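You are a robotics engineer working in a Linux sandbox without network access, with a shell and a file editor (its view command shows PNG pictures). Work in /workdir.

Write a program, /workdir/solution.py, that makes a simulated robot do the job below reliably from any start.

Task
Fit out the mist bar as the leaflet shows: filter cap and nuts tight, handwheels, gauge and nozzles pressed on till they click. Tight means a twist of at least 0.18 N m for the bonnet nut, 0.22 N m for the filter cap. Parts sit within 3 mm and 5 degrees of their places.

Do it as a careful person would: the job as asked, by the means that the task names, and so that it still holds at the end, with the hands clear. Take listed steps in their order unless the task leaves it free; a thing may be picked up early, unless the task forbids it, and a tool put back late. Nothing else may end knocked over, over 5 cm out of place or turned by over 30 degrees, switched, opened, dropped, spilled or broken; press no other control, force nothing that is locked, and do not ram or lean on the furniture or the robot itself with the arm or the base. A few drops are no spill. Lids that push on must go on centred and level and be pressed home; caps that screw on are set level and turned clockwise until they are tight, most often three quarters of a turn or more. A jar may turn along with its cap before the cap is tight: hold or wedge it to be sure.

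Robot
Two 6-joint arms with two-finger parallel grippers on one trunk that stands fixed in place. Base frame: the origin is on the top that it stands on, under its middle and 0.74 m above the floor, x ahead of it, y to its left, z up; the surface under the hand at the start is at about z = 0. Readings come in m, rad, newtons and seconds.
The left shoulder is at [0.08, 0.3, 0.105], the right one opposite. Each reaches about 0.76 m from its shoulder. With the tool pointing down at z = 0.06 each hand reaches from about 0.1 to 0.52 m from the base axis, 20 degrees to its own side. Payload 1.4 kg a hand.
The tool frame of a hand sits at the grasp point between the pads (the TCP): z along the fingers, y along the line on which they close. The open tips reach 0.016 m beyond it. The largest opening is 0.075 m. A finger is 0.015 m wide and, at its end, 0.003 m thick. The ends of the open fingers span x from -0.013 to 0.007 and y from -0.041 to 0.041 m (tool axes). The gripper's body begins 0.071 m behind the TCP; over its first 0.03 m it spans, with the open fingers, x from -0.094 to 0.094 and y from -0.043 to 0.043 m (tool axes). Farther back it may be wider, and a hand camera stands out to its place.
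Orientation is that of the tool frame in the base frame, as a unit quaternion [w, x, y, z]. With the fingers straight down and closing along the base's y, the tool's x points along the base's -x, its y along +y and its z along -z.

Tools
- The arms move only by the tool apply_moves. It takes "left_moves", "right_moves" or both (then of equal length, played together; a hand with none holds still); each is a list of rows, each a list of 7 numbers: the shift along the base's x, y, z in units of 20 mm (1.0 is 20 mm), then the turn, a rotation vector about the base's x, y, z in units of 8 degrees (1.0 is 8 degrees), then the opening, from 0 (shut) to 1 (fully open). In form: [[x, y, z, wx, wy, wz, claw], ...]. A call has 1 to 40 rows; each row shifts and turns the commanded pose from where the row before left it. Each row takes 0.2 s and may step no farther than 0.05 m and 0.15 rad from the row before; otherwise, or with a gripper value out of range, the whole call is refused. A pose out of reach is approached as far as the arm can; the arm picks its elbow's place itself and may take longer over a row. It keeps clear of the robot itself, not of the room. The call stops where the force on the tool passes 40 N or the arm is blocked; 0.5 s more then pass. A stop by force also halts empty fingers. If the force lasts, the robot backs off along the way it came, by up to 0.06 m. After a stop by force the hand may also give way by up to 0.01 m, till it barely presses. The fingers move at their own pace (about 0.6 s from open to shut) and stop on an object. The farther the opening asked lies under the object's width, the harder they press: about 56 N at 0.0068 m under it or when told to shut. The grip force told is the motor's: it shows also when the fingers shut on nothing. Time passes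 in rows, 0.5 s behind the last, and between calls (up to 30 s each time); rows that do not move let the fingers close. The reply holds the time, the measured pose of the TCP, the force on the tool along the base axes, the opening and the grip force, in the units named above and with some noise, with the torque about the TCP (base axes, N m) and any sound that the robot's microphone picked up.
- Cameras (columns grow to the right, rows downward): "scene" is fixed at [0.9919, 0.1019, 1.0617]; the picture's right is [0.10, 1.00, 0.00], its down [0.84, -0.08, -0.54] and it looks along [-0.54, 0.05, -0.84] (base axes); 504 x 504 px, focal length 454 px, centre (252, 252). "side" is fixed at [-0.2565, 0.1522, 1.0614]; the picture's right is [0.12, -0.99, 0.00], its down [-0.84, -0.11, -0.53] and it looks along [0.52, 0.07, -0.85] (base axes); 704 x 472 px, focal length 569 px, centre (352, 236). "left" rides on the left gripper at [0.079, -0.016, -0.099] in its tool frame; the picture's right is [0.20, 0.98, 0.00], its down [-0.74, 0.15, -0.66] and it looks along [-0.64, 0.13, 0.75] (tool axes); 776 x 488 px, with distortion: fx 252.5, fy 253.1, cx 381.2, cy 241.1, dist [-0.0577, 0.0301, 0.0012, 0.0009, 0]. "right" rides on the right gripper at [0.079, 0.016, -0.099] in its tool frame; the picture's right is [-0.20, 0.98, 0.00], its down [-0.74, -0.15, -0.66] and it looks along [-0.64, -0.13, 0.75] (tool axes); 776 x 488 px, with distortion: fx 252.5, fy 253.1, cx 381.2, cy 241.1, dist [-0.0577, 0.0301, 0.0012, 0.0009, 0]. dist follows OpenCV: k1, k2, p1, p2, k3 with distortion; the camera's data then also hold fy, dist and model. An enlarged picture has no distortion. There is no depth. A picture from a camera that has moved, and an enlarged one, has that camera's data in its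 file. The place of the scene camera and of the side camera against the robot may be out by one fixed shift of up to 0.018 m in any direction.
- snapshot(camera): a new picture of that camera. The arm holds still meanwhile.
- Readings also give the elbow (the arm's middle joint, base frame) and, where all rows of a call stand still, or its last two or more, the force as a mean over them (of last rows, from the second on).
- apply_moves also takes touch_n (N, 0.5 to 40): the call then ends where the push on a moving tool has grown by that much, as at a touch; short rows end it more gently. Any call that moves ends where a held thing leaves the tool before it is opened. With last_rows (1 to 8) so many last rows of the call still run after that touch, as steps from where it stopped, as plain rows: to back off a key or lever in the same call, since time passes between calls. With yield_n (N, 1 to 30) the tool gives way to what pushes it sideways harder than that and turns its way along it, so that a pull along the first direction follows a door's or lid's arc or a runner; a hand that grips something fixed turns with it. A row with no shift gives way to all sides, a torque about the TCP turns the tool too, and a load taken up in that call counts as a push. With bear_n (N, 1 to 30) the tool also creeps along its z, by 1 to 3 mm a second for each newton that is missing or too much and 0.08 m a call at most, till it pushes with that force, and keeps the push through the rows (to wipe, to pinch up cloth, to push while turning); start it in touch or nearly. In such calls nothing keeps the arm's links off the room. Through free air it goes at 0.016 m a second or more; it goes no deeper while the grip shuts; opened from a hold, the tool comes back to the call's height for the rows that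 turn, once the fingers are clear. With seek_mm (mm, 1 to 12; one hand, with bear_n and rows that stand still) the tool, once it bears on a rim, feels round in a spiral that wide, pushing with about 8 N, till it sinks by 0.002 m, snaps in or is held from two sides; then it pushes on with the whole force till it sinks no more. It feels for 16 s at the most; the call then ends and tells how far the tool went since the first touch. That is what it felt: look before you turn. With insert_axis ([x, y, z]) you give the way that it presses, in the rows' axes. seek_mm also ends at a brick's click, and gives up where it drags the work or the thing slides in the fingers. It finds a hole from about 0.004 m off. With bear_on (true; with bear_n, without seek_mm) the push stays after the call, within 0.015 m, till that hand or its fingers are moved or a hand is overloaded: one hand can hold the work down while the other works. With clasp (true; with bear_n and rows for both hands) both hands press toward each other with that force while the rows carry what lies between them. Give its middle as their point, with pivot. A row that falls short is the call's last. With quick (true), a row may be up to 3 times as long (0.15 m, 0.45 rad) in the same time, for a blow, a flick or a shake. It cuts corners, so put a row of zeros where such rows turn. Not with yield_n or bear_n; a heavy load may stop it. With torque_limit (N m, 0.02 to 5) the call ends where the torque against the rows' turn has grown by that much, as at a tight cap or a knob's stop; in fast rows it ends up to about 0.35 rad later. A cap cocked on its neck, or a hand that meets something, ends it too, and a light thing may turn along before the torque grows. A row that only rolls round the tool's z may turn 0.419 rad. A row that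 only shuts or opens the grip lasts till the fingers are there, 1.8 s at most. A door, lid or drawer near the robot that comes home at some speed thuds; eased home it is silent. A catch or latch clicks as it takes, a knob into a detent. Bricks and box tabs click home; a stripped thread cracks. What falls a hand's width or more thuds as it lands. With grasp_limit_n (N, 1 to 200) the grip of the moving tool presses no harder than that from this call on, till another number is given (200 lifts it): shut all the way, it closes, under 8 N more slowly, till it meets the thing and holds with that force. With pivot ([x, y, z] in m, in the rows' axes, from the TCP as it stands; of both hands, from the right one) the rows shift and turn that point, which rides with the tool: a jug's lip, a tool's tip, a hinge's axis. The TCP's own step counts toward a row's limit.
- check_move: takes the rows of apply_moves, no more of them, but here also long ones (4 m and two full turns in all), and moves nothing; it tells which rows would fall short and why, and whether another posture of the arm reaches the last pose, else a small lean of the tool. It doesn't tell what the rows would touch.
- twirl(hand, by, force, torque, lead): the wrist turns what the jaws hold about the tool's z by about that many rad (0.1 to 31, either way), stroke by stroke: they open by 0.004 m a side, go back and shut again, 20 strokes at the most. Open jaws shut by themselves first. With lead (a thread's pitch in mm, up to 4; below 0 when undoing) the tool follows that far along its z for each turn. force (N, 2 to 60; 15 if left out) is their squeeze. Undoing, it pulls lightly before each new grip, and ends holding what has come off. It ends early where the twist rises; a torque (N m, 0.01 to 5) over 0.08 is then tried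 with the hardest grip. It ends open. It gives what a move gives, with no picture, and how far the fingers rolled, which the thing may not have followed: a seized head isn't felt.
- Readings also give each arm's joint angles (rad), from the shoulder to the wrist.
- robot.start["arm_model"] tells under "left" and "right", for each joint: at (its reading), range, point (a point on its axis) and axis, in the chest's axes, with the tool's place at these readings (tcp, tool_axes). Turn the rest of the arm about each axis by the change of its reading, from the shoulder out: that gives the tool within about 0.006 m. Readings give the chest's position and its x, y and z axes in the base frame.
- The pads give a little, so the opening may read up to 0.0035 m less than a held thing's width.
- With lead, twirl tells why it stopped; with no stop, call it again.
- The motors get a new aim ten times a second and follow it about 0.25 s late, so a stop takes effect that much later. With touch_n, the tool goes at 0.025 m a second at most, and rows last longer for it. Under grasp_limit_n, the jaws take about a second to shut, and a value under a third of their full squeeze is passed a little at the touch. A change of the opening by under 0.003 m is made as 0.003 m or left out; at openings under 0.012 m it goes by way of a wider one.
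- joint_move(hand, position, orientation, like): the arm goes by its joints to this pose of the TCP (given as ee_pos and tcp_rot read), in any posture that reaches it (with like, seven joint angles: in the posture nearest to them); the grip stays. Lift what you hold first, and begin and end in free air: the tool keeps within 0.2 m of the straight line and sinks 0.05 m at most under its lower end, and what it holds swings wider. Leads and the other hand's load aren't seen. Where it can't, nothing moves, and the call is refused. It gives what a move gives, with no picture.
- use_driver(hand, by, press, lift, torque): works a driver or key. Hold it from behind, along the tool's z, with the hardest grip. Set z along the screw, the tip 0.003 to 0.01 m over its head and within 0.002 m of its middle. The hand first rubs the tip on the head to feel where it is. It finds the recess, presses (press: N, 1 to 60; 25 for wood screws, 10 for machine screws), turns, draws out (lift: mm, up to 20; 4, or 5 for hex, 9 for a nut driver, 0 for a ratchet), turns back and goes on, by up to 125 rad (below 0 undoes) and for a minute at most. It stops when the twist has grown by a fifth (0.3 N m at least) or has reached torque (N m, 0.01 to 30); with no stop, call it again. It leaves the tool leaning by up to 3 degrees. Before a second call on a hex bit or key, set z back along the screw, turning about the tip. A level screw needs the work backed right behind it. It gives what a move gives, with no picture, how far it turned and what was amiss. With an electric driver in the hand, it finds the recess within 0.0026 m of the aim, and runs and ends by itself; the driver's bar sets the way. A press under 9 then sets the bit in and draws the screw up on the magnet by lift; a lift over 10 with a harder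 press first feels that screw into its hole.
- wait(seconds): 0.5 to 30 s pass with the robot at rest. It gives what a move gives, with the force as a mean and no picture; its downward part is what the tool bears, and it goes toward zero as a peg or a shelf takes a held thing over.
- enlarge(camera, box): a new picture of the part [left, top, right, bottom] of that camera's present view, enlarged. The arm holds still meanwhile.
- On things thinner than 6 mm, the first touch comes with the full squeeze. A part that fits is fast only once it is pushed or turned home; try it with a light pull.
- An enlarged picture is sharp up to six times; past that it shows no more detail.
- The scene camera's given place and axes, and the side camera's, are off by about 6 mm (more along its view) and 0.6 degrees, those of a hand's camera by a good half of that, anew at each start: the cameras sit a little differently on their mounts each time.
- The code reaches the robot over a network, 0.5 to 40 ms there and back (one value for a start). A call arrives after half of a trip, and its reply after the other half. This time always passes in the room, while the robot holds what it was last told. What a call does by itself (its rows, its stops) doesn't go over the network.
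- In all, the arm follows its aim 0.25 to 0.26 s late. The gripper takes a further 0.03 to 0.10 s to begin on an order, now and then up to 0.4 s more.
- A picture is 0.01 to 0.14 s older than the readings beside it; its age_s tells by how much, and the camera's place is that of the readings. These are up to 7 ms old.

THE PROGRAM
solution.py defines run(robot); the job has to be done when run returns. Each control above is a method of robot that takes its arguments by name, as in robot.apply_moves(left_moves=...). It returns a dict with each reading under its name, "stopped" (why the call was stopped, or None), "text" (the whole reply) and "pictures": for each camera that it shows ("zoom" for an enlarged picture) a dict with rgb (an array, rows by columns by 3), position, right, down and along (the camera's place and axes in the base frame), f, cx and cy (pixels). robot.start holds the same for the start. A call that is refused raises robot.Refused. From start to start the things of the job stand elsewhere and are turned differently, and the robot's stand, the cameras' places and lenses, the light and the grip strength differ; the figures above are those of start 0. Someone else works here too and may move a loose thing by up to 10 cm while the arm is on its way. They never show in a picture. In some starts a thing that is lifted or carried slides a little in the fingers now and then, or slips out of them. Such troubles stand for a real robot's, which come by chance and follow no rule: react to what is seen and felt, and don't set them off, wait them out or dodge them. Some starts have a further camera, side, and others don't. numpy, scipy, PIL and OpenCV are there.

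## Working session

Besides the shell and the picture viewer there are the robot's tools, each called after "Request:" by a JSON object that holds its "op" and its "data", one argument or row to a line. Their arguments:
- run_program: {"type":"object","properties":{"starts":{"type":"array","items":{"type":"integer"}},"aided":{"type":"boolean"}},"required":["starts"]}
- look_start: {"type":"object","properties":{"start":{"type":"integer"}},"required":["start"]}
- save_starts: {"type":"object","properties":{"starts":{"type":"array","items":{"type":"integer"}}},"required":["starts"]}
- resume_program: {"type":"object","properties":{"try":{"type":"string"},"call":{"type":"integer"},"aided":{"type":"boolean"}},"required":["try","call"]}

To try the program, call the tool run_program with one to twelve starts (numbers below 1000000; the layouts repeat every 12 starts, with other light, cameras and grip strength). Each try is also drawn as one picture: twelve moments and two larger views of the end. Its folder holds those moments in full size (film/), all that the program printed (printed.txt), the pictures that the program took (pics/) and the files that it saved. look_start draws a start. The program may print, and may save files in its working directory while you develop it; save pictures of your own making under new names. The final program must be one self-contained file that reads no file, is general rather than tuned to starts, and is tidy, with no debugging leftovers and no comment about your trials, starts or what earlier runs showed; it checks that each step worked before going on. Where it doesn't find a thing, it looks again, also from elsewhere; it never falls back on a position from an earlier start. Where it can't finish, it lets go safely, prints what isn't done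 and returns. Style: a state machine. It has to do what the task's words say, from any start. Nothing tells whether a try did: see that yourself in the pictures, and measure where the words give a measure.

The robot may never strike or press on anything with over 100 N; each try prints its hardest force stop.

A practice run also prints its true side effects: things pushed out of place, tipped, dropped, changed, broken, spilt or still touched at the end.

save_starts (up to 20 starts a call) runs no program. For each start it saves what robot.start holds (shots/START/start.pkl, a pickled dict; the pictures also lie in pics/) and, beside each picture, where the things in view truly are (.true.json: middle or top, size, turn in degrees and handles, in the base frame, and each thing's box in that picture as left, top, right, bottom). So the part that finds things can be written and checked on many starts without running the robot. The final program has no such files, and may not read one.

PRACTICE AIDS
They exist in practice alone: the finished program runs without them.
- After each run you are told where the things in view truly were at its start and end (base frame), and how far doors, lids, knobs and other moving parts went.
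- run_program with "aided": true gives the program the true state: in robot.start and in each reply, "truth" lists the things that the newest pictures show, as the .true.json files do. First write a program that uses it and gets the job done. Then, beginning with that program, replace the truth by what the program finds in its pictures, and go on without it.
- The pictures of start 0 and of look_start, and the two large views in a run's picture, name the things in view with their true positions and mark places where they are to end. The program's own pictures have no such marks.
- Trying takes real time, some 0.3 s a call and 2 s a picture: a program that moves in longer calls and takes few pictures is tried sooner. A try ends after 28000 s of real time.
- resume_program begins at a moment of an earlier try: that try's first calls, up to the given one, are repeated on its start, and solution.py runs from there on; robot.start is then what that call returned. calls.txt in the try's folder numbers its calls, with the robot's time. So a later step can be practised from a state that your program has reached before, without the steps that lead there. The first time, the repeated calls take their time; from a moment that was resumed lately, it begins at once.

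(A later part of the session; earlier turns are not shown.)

```bash
cd /workdir && cat src/j_grasp.py
```

```text
# ---------------------------------------------------------------- grasps

PAD = np.array([(6.5, 15.5), (-6.5, 15.5), (-29.6, -12.6), (6.5, -12.6)]) * MM
CORNER, TIP = np.array([6.5, 0, 15.5]) * MM, np.array([0, 0, 15.5]) * MM
SPINS = np.arange(36) * 10 * DEG
RISE, DEEPEST = 0.035, 0.0125
RING_WALL, RING_MIDDLE, RING_OPENING = 4.6 * MM, 25.4 * MM, 8 * MM


class Grasps:
    """Ways to hold a kind: its pose in the tool, the width and the point at which it is pinched, the tool's tilt against
    its axis, and a cost. Each is made from a tilt, a height on the part, a depth in the fingers and a spin."""

    def __init__(self, found):
        self.in_tool, self.width, self.pinch, self.ways, self.cost = map(np.array, zip(*found))
        self.tilt = self.ways[:, 0]

    @property
    def endwise(self):
        return abs(self.in_tool[0, 1, 2]) > 0.75

    def only(self, in_tool):
        """The one grasp that the hand has on a part."""
        twin = copy.copy(self)
        twin.in_tool, twin.pinch, twin.ways = in_tool[None], np.zeros((1, 3)), np.zeros((1, 4))
        twin.tilt = np.arccos(-in_tool[2:3, 2].clip(-1, 1))
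        return twin

    def tools(self, skew):
        """The tool's pose against the part for each grasp and spin. With a skew the fingers come at a slant, and
        turn the part into line as they close."""
        pinch = frames(np.eye(3), self.pinch)
        slants = frames(turns(0, np.where(self.pinch[:, 1] > 0, -skew, skew)), np.zeros(3))
        return frames(turns(2, SPINS + self.ways[:, 3:]), np.zeros(3)) @ (pinch @ slants @ np.linalg.inv(self.in_tool @ pinch))[:, None]


def by_wall():
    """The ring keeps round when its wall is pinched between the corners of the pads."""
    for tilt, side in itertools.product(np.r_[0:30:10, 30:76:3] * DEG, (1, -1)):
        rot = rot_y(math.pi + tilt)
        centre = CORNER + [0, side * RING_MIDDLE, 0] - rot @ [max(0.012 * (tilt - 45 * DEG), -6.5 * MM), 0, 0.5 * MM]
        yield frame(rot, centre), RING_WALL, (0, -side * RING_MIDDLE, 3 * MM), (tilt, 0, 0, 0), min((tilt / DEG - 45) ** 2 / 100, 6)


def across():
    """Gripped from outside the ring can't be carried, as it gives, but it can be turned on the neck."""
    for tilt in np.arange(-60, 61, 7.5) * DEG:
        in_tool = frame(rot_y(math.pi + tilt), (-2 * MM, 0, 9 * MM)) @ frame(None, -RING.middle)
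        yield in_tool, 2 * RING.radius, RING.middle, (tilt, 0, 0, 0), 0.0


def by_ends():
    """A standing cartridge that is too far off for level fingers is pinched between its top and the underside of its collar."""
    for tilt, slant, spin, side in itertools.product(np.arange(-30, 31, 5) * DEG, np.array([62, 65, 68]) * DEG, (0, 5 * DEG), (1, -1)):
        across, collar = np.array([0, side * math.cos(slant), math.sin(slant)]), np.array([0, -side * 11.3, 25.6]) * MM
        width = (np.array([0, side * 5, 57.5]) * MM - collar) @ across
        pinch = collar + across * width / 2
        in_tool = frame(rot_y(math.pi + tilt) @ rot_x(-side * slant), (0, 0, 0.012)) @ frame(None, -pinch)
        yield in_tool, width, pinch, (tilt, 0, 0, spin), 2 + (tilt / (20 * DEG)) ** 2 + (slant - 62 * DEG) / (4 * DEG)


def by_side(kind, ways):
    """Grasps across a round stretch; they cost more as the touch gets shorter and nearer to the fingertips."""
    own, edges = obstacles_of(Body(kind.solids, np.eye(4))), np.roll(PAD, -1, 0) - PAD
    for radius, low, high in kind.holds:
        wider = [drum for drum in own if drum.half[0] > radius + 1.5 * MM]
        lines = np.array([[(x, 0, z) for z in np.arange(low + 0.25 * MM, high, 0.5 * MM)] for x in (-2 * MM, 0, 2 * MM)])
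        hand = hand_balls("left", 2 * radius)
        for way in ways[(ways[:, 1] > low) & (ways[:, 1] <= high) & (ways[:, 2] <= DEEPEST)]:
            tilt, height, depth, _ = way
            in_tool = frame(rot_y(math.pi + tilt), (0, 0, depth)) @ frame(None, (0, 0, -height))
            x, _, z = carry(in_tool, lines).T[..., None]
            touch = ((z - PAD[:, 1]) * edges[:, 0] > (x - PAD[:, 0]) * edges[:, 1]).all(-1).sum(0).min() * 0.5 * MM
            balls = placed(inverse(in_tool), hand)
            if touch >= min(7 * MM, 0.7 * (high - low)) and clearance(balls, wider) > 2 * MM < clearance(balls[2 * len(FINGER_BALLS):], own):
                cost = 3 * (1 - min(touch / min(0.018, high - low), 1)) + np.interp(depth, (0.008, 0.011, DEEPEST), (0, 0.4, 1.9))
                yield in_tool, 2 * radius, height * UP, way, cost


@functools.cache
def grasps_of(kind):
    """The usual grasps on a kind."""
    if kind is RING:
        return Grasps(by_wall())
    heights = np.concatenate([np.linspace(low + 2 * MM, high, 3 + int((high - low) / 0.012)) for _, low, high in kind.holds])
    return Grasps(by_side(kind, np.array(list(itertools.product(np.arange(-180, 180, 7.5) * DEG, heights, (0.008, 0.011, DEEPEST), [0])))))


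def shortfall(value, least, enough, slack=0.0):
    """A cost of 0 for a value that is enough, rising to 1 at the least, and endless more than some slack beyond that."""
    share = np.maximum(enough - value, 0) / (enough - least)
    return np.where(share > 1 + slack, np.inf, share ** 2)


def levelled(pose):
    """The same pose of a turned part, spun so that its y is level."""
    across = np.cross(UP, pose[:3, 2]) if abs(pose[2, 2]) < 0.95 else np.cross(pose[:3, 2], [1, 0, 0])
    return frame(np.c_[np.cross(unit(across), pose[:3, 2]), unit(across), pose[:3, 2]], pose[:3, 3])


def tool_costs(room, tools, opening, rise, wanted=True, touching=False, closing=0.0, taking=False):
    """What it costs to bring the hand straight down to each of some poses: endless where it can't be done.
    Where the fingertips are meant to touch, only the rest of the hand has to be clear. A fingertip may stand
    on the table if it lifts off as the fingers close by so much. To take a part, the hand may lean on its way."""
    costs, hand = np.full(tools.shape[:-2], np.inf), hand_balls(room.side, opening)
    short = functools.partial(shortfall, slack=room.slack)
    index = np.nonzero((tools[..., 2, 2] < -0.1) & wanted)
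    low, inside = room.arm.solve(tools[index])
    high, above = room.arm.solve(room.arm.raised(tools[index], rise) if taking else frame(None, rise * UP) @ tools[index])
    cost = 3 * short(np.minimum(inside, above + 0.01), 0.03, 0.15)
    for tool, weight in room.arm.failures:
        cost += weight * np.exp(-np.linalg.norm((tools[index] - tool)[:, :3] * [1, 1, 1, 15], axis=(1, 2)) ** 2 / 0.3)
    live = np.flatnonzero(np.isfinite(cost))
    tips = hand[:, 2] > -0.008
    heights = tools[index][live, 2, :3] @ hand[:, :3].T + tools[index][live, 2, 3:] - hand[:, 3]
    lowest = heights[:, tips].min(1) + touching
    cost[live] += 3 * (lowest < 0) + 1.5 * short(lowest + np.abs(tools[index][live, 2, 1]) * np.broadcast_to(closing, costs.shape)[index][live] / 2, 0, 3 * MM)
    cost[live] += 2 * short(heights[:, ~tips].min(1), 2.5 * MM, 8 * MM)
    for joints in (low, high):
        live = np.flatnonzero(np.isfinite(cost))
        if len(live) and not touching:
            cost[live] += 4 * short(clearance(placed(tool_pose(room.side, joints[live]), hand[tips]), room.things, 6 * MM), 0.5 * MM, 6 * MM)
        live = np.flatnonzero(np.isfinite(cost))
        if len(live):
            cost[live] += 4 * short(clearance(arm_balls(room.side, joints[live], hand[~tips]), room.things, 0.012), 2.5 * MM, 0.012)
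    live = np.flatnonzero(np.isfinite(cost))
    if len(live):
        cost[live] += 4 * short(room.from_robot(low[live], hand, room.other_parked), -3 * MM, 0.015)
    costs[index] = cost
    return costs


class Station:
    """A pose of a part at which an arm takes it or lets it go, and the cost of each grasp and spin there."""

    def __init__(self, room, kind, pose, spare, rise=RISE, wanted=None, skew=0.0, grasps=None, taking=False):
        self.arm, self.grasps, self.pose, self.skew = room.arm, grasps or grasps_of(kind), levelled(pose), skew
        if room.arm.held:
            self.grasps = self.grasps.only(room.arm.held.in_tool)
        self.by_wall = self.grasps.width[0] == RING_WALL
        self.opening = ring_opening(skew) if self.by_wall else OPEN if self.grasps.endwise else min(2 * kind.radius + spare, OPEN)
        self.tools, self.rise, self.taking = self.pose @ self.grasps.tools(skew), rise, taking
        self.closing = (self.opening - self.grasps.width[:len(self.tools), None]) * (abs(pose[2, 2]) < 0.7 and not room.arm.held)
        self.costs = self.costs_at(room, kind, self.pose, self.tools, self.closing, True if wanted is None else wanted[:, None])
        self.costs += 6 * self.tools[..., 2, 1] ** 2

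    def costs_at(self, room, kind, pose, tools, closing, wanted=True):
        if self.skew and not self.by_wall:
            room = copy.copy(room)
            room.things = room.things + obstacles_of(Body(kind.solids, pose))
        return tool_costs(room, tools, self.opening, self.rise, wanted, self.by_wall, closing, self.taking)

    @property
    def best(self):
        return self.costs.min(1)

    @property
    def least(self):
        return (self.best + self.grasps.cost).min()

    def tool(self, grasp):
        return self.tools[grasp, np.argmin(self.costs[grasp])]

    def allows(self, scene, thing, tool, grasp):
        """Tells whether the hand still has room, or nearly, to come down to a pose by a thing."""
        tools = frames(np.eye(3), np.outer([0, 1, 2], MM * UP)) @ tool
        return np.isfinite(self.costs_at(Room(scene, self.arm, [thing], 0.55), thing.kind, thing.pose, tools, self.closing[grasp, 0])).any()


def ring_opening(skew):
    """The opening round the ring's wall. At a slant it is such that the lower finger stands on the rack."""
    return 2 * (0.011 - 2.5 * MM * math.cos(skew)) / math.sin(skew) - 6 * MM if skew else RING_OPENING


def hidden(room, tools, point, radius):
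    """How much (0 to 1) other things hide a point from the hand's camera; those within a radius of it don't count."""
    way = (tools @ room.arm.camera_in_tool())[..., :3, 3] - point
    shares = np.minimum(np.arange(radius, 0.14, 0.008) / np.linalg.norm(way[..., :2], axis=-1)[..., None], 1)
    points = point + way[..., None, :] * shares[..., None]
    return np.clip(0.5 - clearance(np.concatenate([points, np.zeros(points.shape[:-1] + (1,))], -1), room.things, 6 * MM) / 0.012, 0, 1)


def sight_costs(room, tools, seat):
    """What it costs that the hand's camera sees the post of a seat from low down or past the held part, or either of them
    past other things."""
    heights = np.array([min(seat.entry, 0.06) - 5 * MM, seat.entry + 5 * MM + seat.kind.middle[2]]) - seat.home
    post, part = carry(room.scene.bar @ seat.pose, np.outer(heights, UP))
    way = (tools @ room.arm.camera_in_tool())[..., :3, 3] - post
    slope = np.interp(np.arctan2(way[..., 2], np.linalg.norm(way[..., :2], axis=-1)) / DEG, (20, 45, 66, 78), (4, 0, 0, 8))
    return 4 * hidden(room, tools, post, 0.036) + 5 * hidden(room, tools, part, 0.036) + slope * (seat.kind is not RING)


def seat_station(room, seat, wanted=None):
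    """The station at a seat. There the tool should stand steeply, see well, and for a thread have room to turn clockwise."""
    lowest = seat.entry + 2 * MM if seat.kind is RING else seat.home
    pose = shifted(room.scene.bar @ seat.pose, (lowest - seat.home) * UP)
    station = Station(room, seat.kind, pose, 0.012 if seat.fixing == "screw" else 0.008, seat.over - lowest + 0.012, wanted)
    station.costs += 2.5 * station.grasps.tilt[:, None] ** 2
    if seat.fixing == "screw":
        ahead = np.cumprod([np.roll(station.costs < 9, step, 1) for step in range(13)], 0)
        station.costs = station.costs + 5 * shortfall((ahead.sum(0) - 1) * SPINS[1], 25 * DEG, 120 * DEG)
    live = np.isfinite(station.costs)
    if live.any() and seat.fixing == "press":
        joints = room.arm.solve(station.tools[live])[0]
        strained = joints + torques_for(room.side, joints, pushing(pose[:3, 3], 24)) / STIFFNESS
        station.costs[live] += 30 * np.maximum(0.03 - room.arm.inside(strained), 0)
        station.costs += 24 * np.maximum(np.abs(station.grasps.tilt[:, None]) - 45 * DEG, 0)
    if live.any():
        station.costs[live] += sight_costs(room, frame(None, (seat.entry + 5 * MM - lowest) * UP) @ station.tools[live], seat)
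    return station


class Move:
    """A part, and the grasp with which one arm takes it from one station to another (a seat, or a place on the table)."""

    def __init__(self, thing, pick, put, seat=None):
        self.thing, self.arm, self.pick, self.put, self.seat = thing, pick.arm, pick, put, seat
        costs = pick.best + put.best + pick.grasps.cost
        self.grasp, self.parallax = np.argmin(costs), np.zeros(3)
        self.cost = costs[self.grasp] + 3 * (thing.sightings == 0)


def pick_option(room, thing, slant=None, grasps=None):
    """A station at which a part lies: the usual one, or one where the fingers open less widely or come at a slant."""
    kind, skew = thing.kind, slant or 0.0
    spare = 0.013 if slant is None else 0.01 + 0.04 * abs(skew) if skew else 0.006
    station = Station(room, kind, thing.pose, spare, skew=skew, grasps=grasps, taking=True)
    station.costs += 0 if slant is None else 3 + abs(skew) / ((24 if thing.lying else 12) * DEG) if skew else 2
    live = np.isfinite(station.costs)
    if live.any():
        station.costs[live] += 5 * hidden(room, room.arm.raised(station.tools[live], RISE), thing.middle, 0.02)
    return station


def most_skew(thing):
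    """How far the closing fingers can be relied on to turn a part into line."""
    return (28 if thing.kind.height < 3 * thing.kind.radius else 60 if thing.lying else 15) * DEG


def refined(room, thing, station):
    """A station that is bred from another, which may be short of room, by varying its best grasp ever more finely."""
    chance, loose = np.random.default_rng(0), Room(room.scene, room.arm, [thing], 2.0)
    for spread in np.geomspace(1.5, 0.2, 16):
        way = station.grasps.ways[np.argmin(station.best + station.grasps.cost)]
        ways = np.r_[[way], way + spread * chance.normal(0, [5 * DEG, 3 * MM, 1.5 * MM, 4 * DEG], (50, 4))]
        slant = np.clip(station.skew + spread * chance.normal(0, 5 * DEG), -most_skew(thing), most_skew(thing)) if station.skew else 0.0
        station = min(station, pick_option(loose, thing, slant, Grasps(by_side(thing.kind, ways))), key=lambda option: option.least)
    return pick_option(Room(room.scene, room.arm, [thing], 0.4), thing, station.skew, station.grasps)


def pick_station(scene, arm, thing):
    """The station at which a part is taken best. The harder it is to get at, the more ways are tried."""
    room, kind = Room(scene, arm, [thing]), thing.kind
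    options = [pick_option(room, thing)]
    if (options[0].best < 1).mean() < 0.2 and kind is not RING:
        options.append(pick_option(room, thing, 0.0))
    best = min(options, key=lambda station: -np.exp(-station.best / 2).sum())
    if best.least < 7 or norm(thing.middle - shoulder(arm.side)) > 0.82:
        return best
    if kind is RING:
        return min(best, pick_option(room, thing, 45 * DEG), key=lambda station: station.least)
    if kind is CARTRIDGE and not thing.lying:
        best = min(best, pick_option(Room(scene, arm, [thing], 0.4), thing, grasps=Grasps(by_ends())), key=lambda station: station.least)
    loose, slants = Room(scene, arm, [thing], 2.0), np.arange(12 * DEG, most_skew(thing) + DEG, 12 * DEG)
    for group in ([0.0], slants, -slants):
        start = min((pick_option(loose, thing, slant) for slant in group), key=lambda station: station.least)
        if start.least < 2 * best.least:
            best = min(best, refined(room, thing, start), key=lambda station: station.least)
    return best


def free_places(scene, thing, rests, chance, count):
    """Poses in which a part could be laid on a clear, well seen bit of the table, the handiest first."""
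    cells = carry(scene.bar, CELLS[scene.unseen < 0.3]) * [1, 1, 0]
    taken = Room(scene, scene.arms[0], [thing]).things + PARKED_GUARDS["left"] + PARKED_GUARDS["right"]
    taken += [obstacles_of(Body(EASEL, leaflet.pose), 0.03)[0] for leaflet in scene.all_of(LEAFLET)]
    space = clearance(np.c_[cells + [0, 0, 0.015], np.zeros(len(cells))][:, None], taken, 0.1) - thing.kind.reach
    out = np.array([np.linalg.norm(cells[:, :2] - shoulder(side)[:2], axis=1) for side in SIDES])
    handy = (space > 0.02) & (np.abs(out - 0.39).min(0) < 0.13) & (out.min(0) > 0.2) & (cells[:, 0] > 0.12)
    costs = 3 * shortfall(space, 0, 0.06) + 3 * np.linalg.norm(cells - thing.middle, axis=1) + chance.uniform(0, 1.5, len(cells))
    for index in itertools.islice(itertools.cycle(np.flatnonzero(handy)[np.argsort(costs[handy])][:count]), count):
        rest = rests[chance.integers(len(rests))]
        yield frame(rot_z(chance.uniform(-math.pi, math.pi)), cells[index]) @ frame(None, -carry(rest, thing.kind.middle) * [1, 1, 0]) @ rest, costs[index] / 2


def handy_rests(thing):
    """The ways in which a part is laid down on its way: upright, or on its side if it is long or isn't upright yet."""
    kind = thing.kind
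    return [rest for rest in kind.rests if rest[2, 2] > 0.9 or rest[2, 2] > -0.5 and (thing.pose[2, 2] < 0.7 or kind.height > 5 * kind.radius)]


def picks_of(scene, things):
    """The things and the stations at which they can be taken, the easiest first."""
    picks = [(thing, pick_station(scene, arm, thing)) for thing in things for arm in scene.arms]
    return sorted(((thing, pick) for thing, pick in picks if np.isfinite(pick.best).any()), key=lambda pair: pair[1].least)


def relays(scene, thing, pick, puts, chance, later):
    """Moves to places on the table, each with the cost of going on from there, in a later scene, to one of some stations."""
    for pose, cost in free_places(scene, thing, handy_rests(thing), chance, 48):
        move = Move(thing, pick, Station(Room(scene, pick.arm, [thing]), thing.kind, pose, 0.012, wanted=np.isfinite(pick.best), grasps=pick.grasps))
        if np.isfinite(move.cost):
            laid = Thing(thing.kind, pose, 1)
            onward = [Move(laid, Station(Room(later, put.arm, [thing]), thing.kind, pose, 0.013, wanted=np.isfinite(put.best)), put) for put in puts]
            move.cost += cost + 3 + min([next_move.cost for next_move in onward] + [30])
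            yield move


def cheapest(moves, enough=11):
    """The first of some moves that is cheap enough, or else the cheapest that can be made."""
    best = None
    for move in moves:
        best = move if move.cost < (best.cost if best else np.inf) else best
        if move.cost < enough:
            break
    return best


def plan_move(scene, seat, chance):
    """The best move that brings a part to a seat, or to a place from which that can be done."""
    on_it = [thing for thing in scene.all_of(seat.kind) if norm((thing.middle - (scene.bar @ seat.pose)[:3, 3])[:2]) < 0.03]
    puts = [seat_station(Room(scene, arm, on_it), seat) for arm in scene.arms]
    puts = [put for put in puts if np.isfinite(put.best).any()]
    picks = picks_of(scene, on_it or scene.all_of(seat.kind)) if puts else []
    direct = [Move(thing, pick, put, seat) for thing, pick in picks for put in puts if put.arm is pick.arm and put.grasps is pick.grasps]
    return cheapest(itertools.chain(sorted(direct, key=lambda move: move.cost),
                                    *(relays(scene, thing, pick, puts, chance, scene) for thing, pick in picks[:2])))


def levelling(bar, ring):
    """The motion that turns a cocked ring level, or nearly, just under the rim, with its low side drawn up against the neck."""
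    lean, rim = ring.pose[:3, 2] * [1, 1, 0], carry(bar @ NECK.pose, (NECK.entry - NECK.home - 3.5 * MM) * UP)
    turn = rot_vec(np.cross(lean, UP) * min(1, 21 * DEG / (norm(lean) + 1e-9)))
    return frame(turn, rim - 2.5 * MM * lean / max(norm(lean), 0.25)) @ frame(None, -ring.middle)


def plan_levelling(scene, seat):
    """A move that seats a ring which has stayed on the rim, or None."""
    moves = []
    for ring, arm in itertools.product(scene.all_of(RING), scene.arms):
        if seat is NECK and norm(ring.middle - carry(scene.bar @ seat.pose, 0.02 * UP)) < 0.025:
            room = Room(scene, arm, [ring])
            station = Station(room, RING, ring.pose, 0.012, grasps=Grasps(across()))
            level = levelling(scene.bar, ring) @ station.tools
            station.costs += 150 * station.tools[..., 2, 1] ** 2 + tool_costs(room, level, station.opening, RISE)
            station.costs += sight_costs(room, frame(None, RISE * UP) @ station.tools, seat) + 3 * (station.tools[..., 2, 2] + 0.9) ** 2
            moves.append(Move(ring, station, station, seat))
    return cheapest(moves, 0)


def effort(scene, thing):
    """What the easiest grasp on a thing costs."""
    return min((pick.least for _, pick in picks_of(scene, [thing])), default=np.inf)


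def plan_relay(scene, thing, chance, later):
    """The best move that lays a part down in a handier place."""
    seat = next(seat for seats in STEPS for seat in seats if seat.kind is thing.kind)
    puts = [seat_station(Room(later, arm), seat) for arm in scene.arms]
    return cheapest(move for _, pick in picks_of(scene, [thing]) for move in relays(scene, thing, pick, puts, chance, later))


def without_parts(scene):
    bare = copy.copy(scene)
    bare.loose = [thing for thing in scene.loose if thing.kind in FIXTURES]
    return bare


def plan_rescue(scene, thing, chance):
    """A move that takes a part out from where the parts on the bar would later hem it in, or None if there is no need."""
    step, own = next((index, seat) for index, seats in enumerate(STEPS) for seat in seats if seat.kind is thing.kind)
    later = without_parts(scene)
    later.fitted = [Thing(seat.kind, seat.pose) for seats in STEPS[:step + 1] for seat in seats if seat is not own]
    then = effort(later, thing)
    return None if then < 6 or then <= effort(scene, thing) + 1.2 else plan_relay(scene, thing, chance, later)


def plan_clearing(scene, kind, chance):
    """A move that takes another part out of the way of the hand that would grasp one of a kind, or None."""
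    for thing, pick in picks_of(without_parts(scene), scene.all_of(kind)):
        hand = placed(pick.tool(np.argmin(pick.best + pick.grasps.cost)), hand_balls(pick.arm.side, pick.opening))
        for other in scene.loose:
            if other.kind in PARTS and other is not thing and clearance(hand, obstacles_of(other)) < 8 * MM:
                if move := plan_relay(scene, other, chance, scene):
                    return move
    return None
```

```bash
cd /workdir && cat src/k_survey.py; grep -a -E "MISSED|LOST|BAULK|SET ASIDE|LEAVE|LOOSEN|NOT THERE|GIVE UP|REFUSED|CRASH|NO WAY|cut short|no move|known" runs/058_start84/log.txt | cut -c1-250 | head -60
```

```text
# ---------------------------------------------------------------- looking round

MARKS = np.array([(x, y, 40) for x, y in VALVES_AT + [FILTER_AT, GAUGE_AT] + [at for at, _ in NOZZLES_AT]]) * MM


class Survey:
    """Looks round: finds the bar, calibrates the arms on it and finds the loose things."""

    def __init__(self, scene):
        self.scene, self.chance = scene, np.random.default_rng(1)

    def find_bar(self):
        scene = self.scene
        for swing in (0, 0.5, -0.5, 1.0, -1.0):
            for arm in scene.arms:
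                arm.follow((PARKED + [swing, 0, 0, 0, 0, 0], FAST), rest=3)
            if scene.spot_bar([scene.look(arm) for arm in scene.arms]):
                return True
        return False

    def bar_outlooks(self, room, count, near):
        """Postures that show the bar, from near or from wherever, and differ from one another as much as can be."""
        marks, joints = carry(self.scene.bar, MARKS), room.outlooks(self.chance, 2500)
        views = [room.camera_view(q) for q in joints]
        worth = np.array([(past_fingers(view, marks) * sight_of(view, marks) ** (1 if near else 0.15)).sum() for view in views])
        joints = joints[np.argsort(-worth)[:max(count, min((8 if near else 60) * count, (worth > 0.6 * worth.max()).sum()))]]
        chosen = [joints[0]]
        while len(chosen) < min(count, len(joints)):
            apart = np.linalg.norm((joints[:, None] - chosen) * [1, 1, 1, 1.5, 1.5, 0.7], axis=-1).min(1)
            chosen.append(joints[np.argmax(apart)])
        ordered = [chosen.pop(0)]
        while chosen:
            ordered.append(chosen.pop(np.argmin([norm(q - ordered[-1]) for q in chosen])))
        return ordered

    def look_at_bar(self, arm):
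        """A picture of the bar, enlarged if that is far."""
        return self.scene.look(arm, carry(self.scene.bar, MARKS), 0.06)

    def calibrate(self):
        """Learns each arm's errors from its fingers and from views of the bar."""
        scene, finger_views, bar_views = self.scene, [], []
        arms = sorted(scene.arms, key=lambda arm: norm(shoulder(arm.side) - scene.bar[:3, 3]))
        for arm in arms:
            for joints in self.bar_outlooks(Room(scene, arm), 7, arm is arms[0]):
                if Room(scene, arm).travel(joints, rest=4):
                    bar_views.append(self.look_at_bar(arm))
                    if sum(view.arm is arm for view in finger_views) < 3:
                        finger_views.append(scene.look(arm, carry(arm.pose, [(0, -0.04, 0.01), (0, 0.04, 0.01), (0, 0, -0.04)]), 0.015))
                        scene.see_fingers(finger_views[-1])
                    scene.see_bar(bar_views[-1])
            Room(scene, arm).travel(PARKED)
        scene.calibration.loosen()
        for view in finger_views:
            scene.see_fingers(view)
        sound = [view.arm for view in bar_views if scene.see_bar(view)]
        note('bar views', [arm.side[0] for arm in sound], 'of', len(bar_views))  #D
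        scene.spot_leaflet(bar_views)
        for groups in ((FIXTURES,), (FIXTURES, PARTS)):
            for view in bar_views:
                scene.see_bar(view)
                scene.notice(view, groups)
        return sound.count(arms[0]) >= 3

    def complete(self):
        """Tells whether all things are known, with those that are fitted."""
        scene = self.scene
        known = [thing.kind for thing in scene.loose if thing.sightings] + [thing.kind for thing in scene.fitted]
        return all(known.count(kind) >= kind.count for kind in FIXTURES + PARTS)

    def wanted(self):
        """The places of the table, and how much each is still worth a look."""
        cells = carry(self.scene.bar, CELLS)
        out = np.min([np.linalg.norm(cells - shoulder(side), axis=1) for side in SIDES], 0)
        return cells, self.scene.unseen * (out < 0.86)

    def glance(self, arm):
        """Takes in what a hand sees from where it is: the whole picture, then enlarged what that shows poorly."""
        scene = self.scene
        first = wide = scene.look(arm)
        marks = carry(scene.bar, MARKS)
        if past_fingers(wide, marks).mean() > 0.5 and norm(marks.mean(0) - wide.pose[:3, 3]) > 0.45:
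            first = self.look_at_bar(arm)
        scene.see_bar(first)
        wide.pose, wide.waver = first.pose, first.waver
        scene.notice(wide)
        cells, _ = self.wanted()
        pixels = wide.project(cells)[0] / [wide.width, wide.height]
        for _ in range(3):
            worth = self.wanted()[1] * wide.open_cells * (sight_of(wide, cells, 2.6) - sight_of(wide, cells))
            index = np.flatnonzero(worth > 0.02)
            gains = (np.abs(pixels[index, None] - pixels[index]).max(-1) < 0.16) @ worth[index]
            if not len(index) or gains.max() < 10:
                break
            view = scene.look(arm, cells[index[np.argmax(gains)]], closest=2.6)
            view.pose, view.waver = first.pose, first.waver
            scene.notice(view)

    def look_further(self, places=None):
        """Looks at some places, or else at what hasn't been seen well. Tells whether there was a way to do so."""
        scene, options = self.scene, []
        cells, worth = self.wanted() if places is None else (places, np.ones(len(places)))
        for arm in scene.arms:
            room = Room(scene, arm)
            for joints in room.outlooks(self.chance) if not arm.held else ():
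                view = room.camera_view(joints)
                options.append(((past_fingers(view, cells) * sight_of(view, cells)) @ worth / (4 + np.abs(joints - arm.joints).max()), arm, joints))
        for _, arm, joints in sorted(options, key=lambda option: -option[0])[:12]:
            if Room(scene, arm).travel(joints, rest=3):
                self.glance(arm)
                for place in () if places is None else places:
                    view = scene.look(arm, place, 0.1)
                    scene.see_bar(view)
                    scene.notice(view)
                return True
        return False
71 t201 known 11 [('ring rack', 0), ('sealing ring', 0), ('bonnet nut', 5)]
111 t302 no move for sealing ring []
128 t338 MISSED
187 t414 LOOSEN
231 t468 MISSED
273 t515 MISSED
317 t569 MISSED
350 t606 MISSED
391 t653 MISSED
427 t694 MISSED
466 t740 MISSED
502 t781 MISSED
505 t784 GIVE UP ['sealing ring', 'filter cap']
1320 t2337 NOT THERE
1333 t2356 cut short: None ["left hand out of reach, approached as far as the arm can: row 1 (row 1: the arm would meet the robot's body; short by 0.004 m and 0.017 rad)"]
1353 t2387 cut short: None ['left hand out of reach, approached as far as the arm can: row 5 (row 5: joint 4 at its end (1 is at the shoulder); short by 0.011 m and 0.017 rad)']
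1358 t2393 BAULK
1412 t2492 BAULK
1468 t2590 NO WAY
1560 t2742 NOT THERE
1564 t2746 no move for blue nozzle []
1566 t2752 no move for blue nozzle []
1568 t2756 no move for blue nozzle []
1570 t2761 no move for blue nozzle []
1572 t2767 no move for blue nozzle []
1574 t2771 no move for blue nozzle []
1577 t2776 no move for blue nozzle []
1580 t2784 no move for blue nozzle []
1583 t2789 no move for blue nozzle []
1586 t2793 no move for blue nozzle []
1588 t2798 no move for blue nozzle []
1590 t2804 no move for blue nozzle []
1595 t2809 no move for blue nozzle []
1598 t2813 no move for blue nozzle []
1600 t2820 no move for blue nozzle []
1604 t2824 no move for blue nozzle []
1607 t2834 no move for blue nozzle []
1607 t2834 GIVE UP ['blue nozzle']
```

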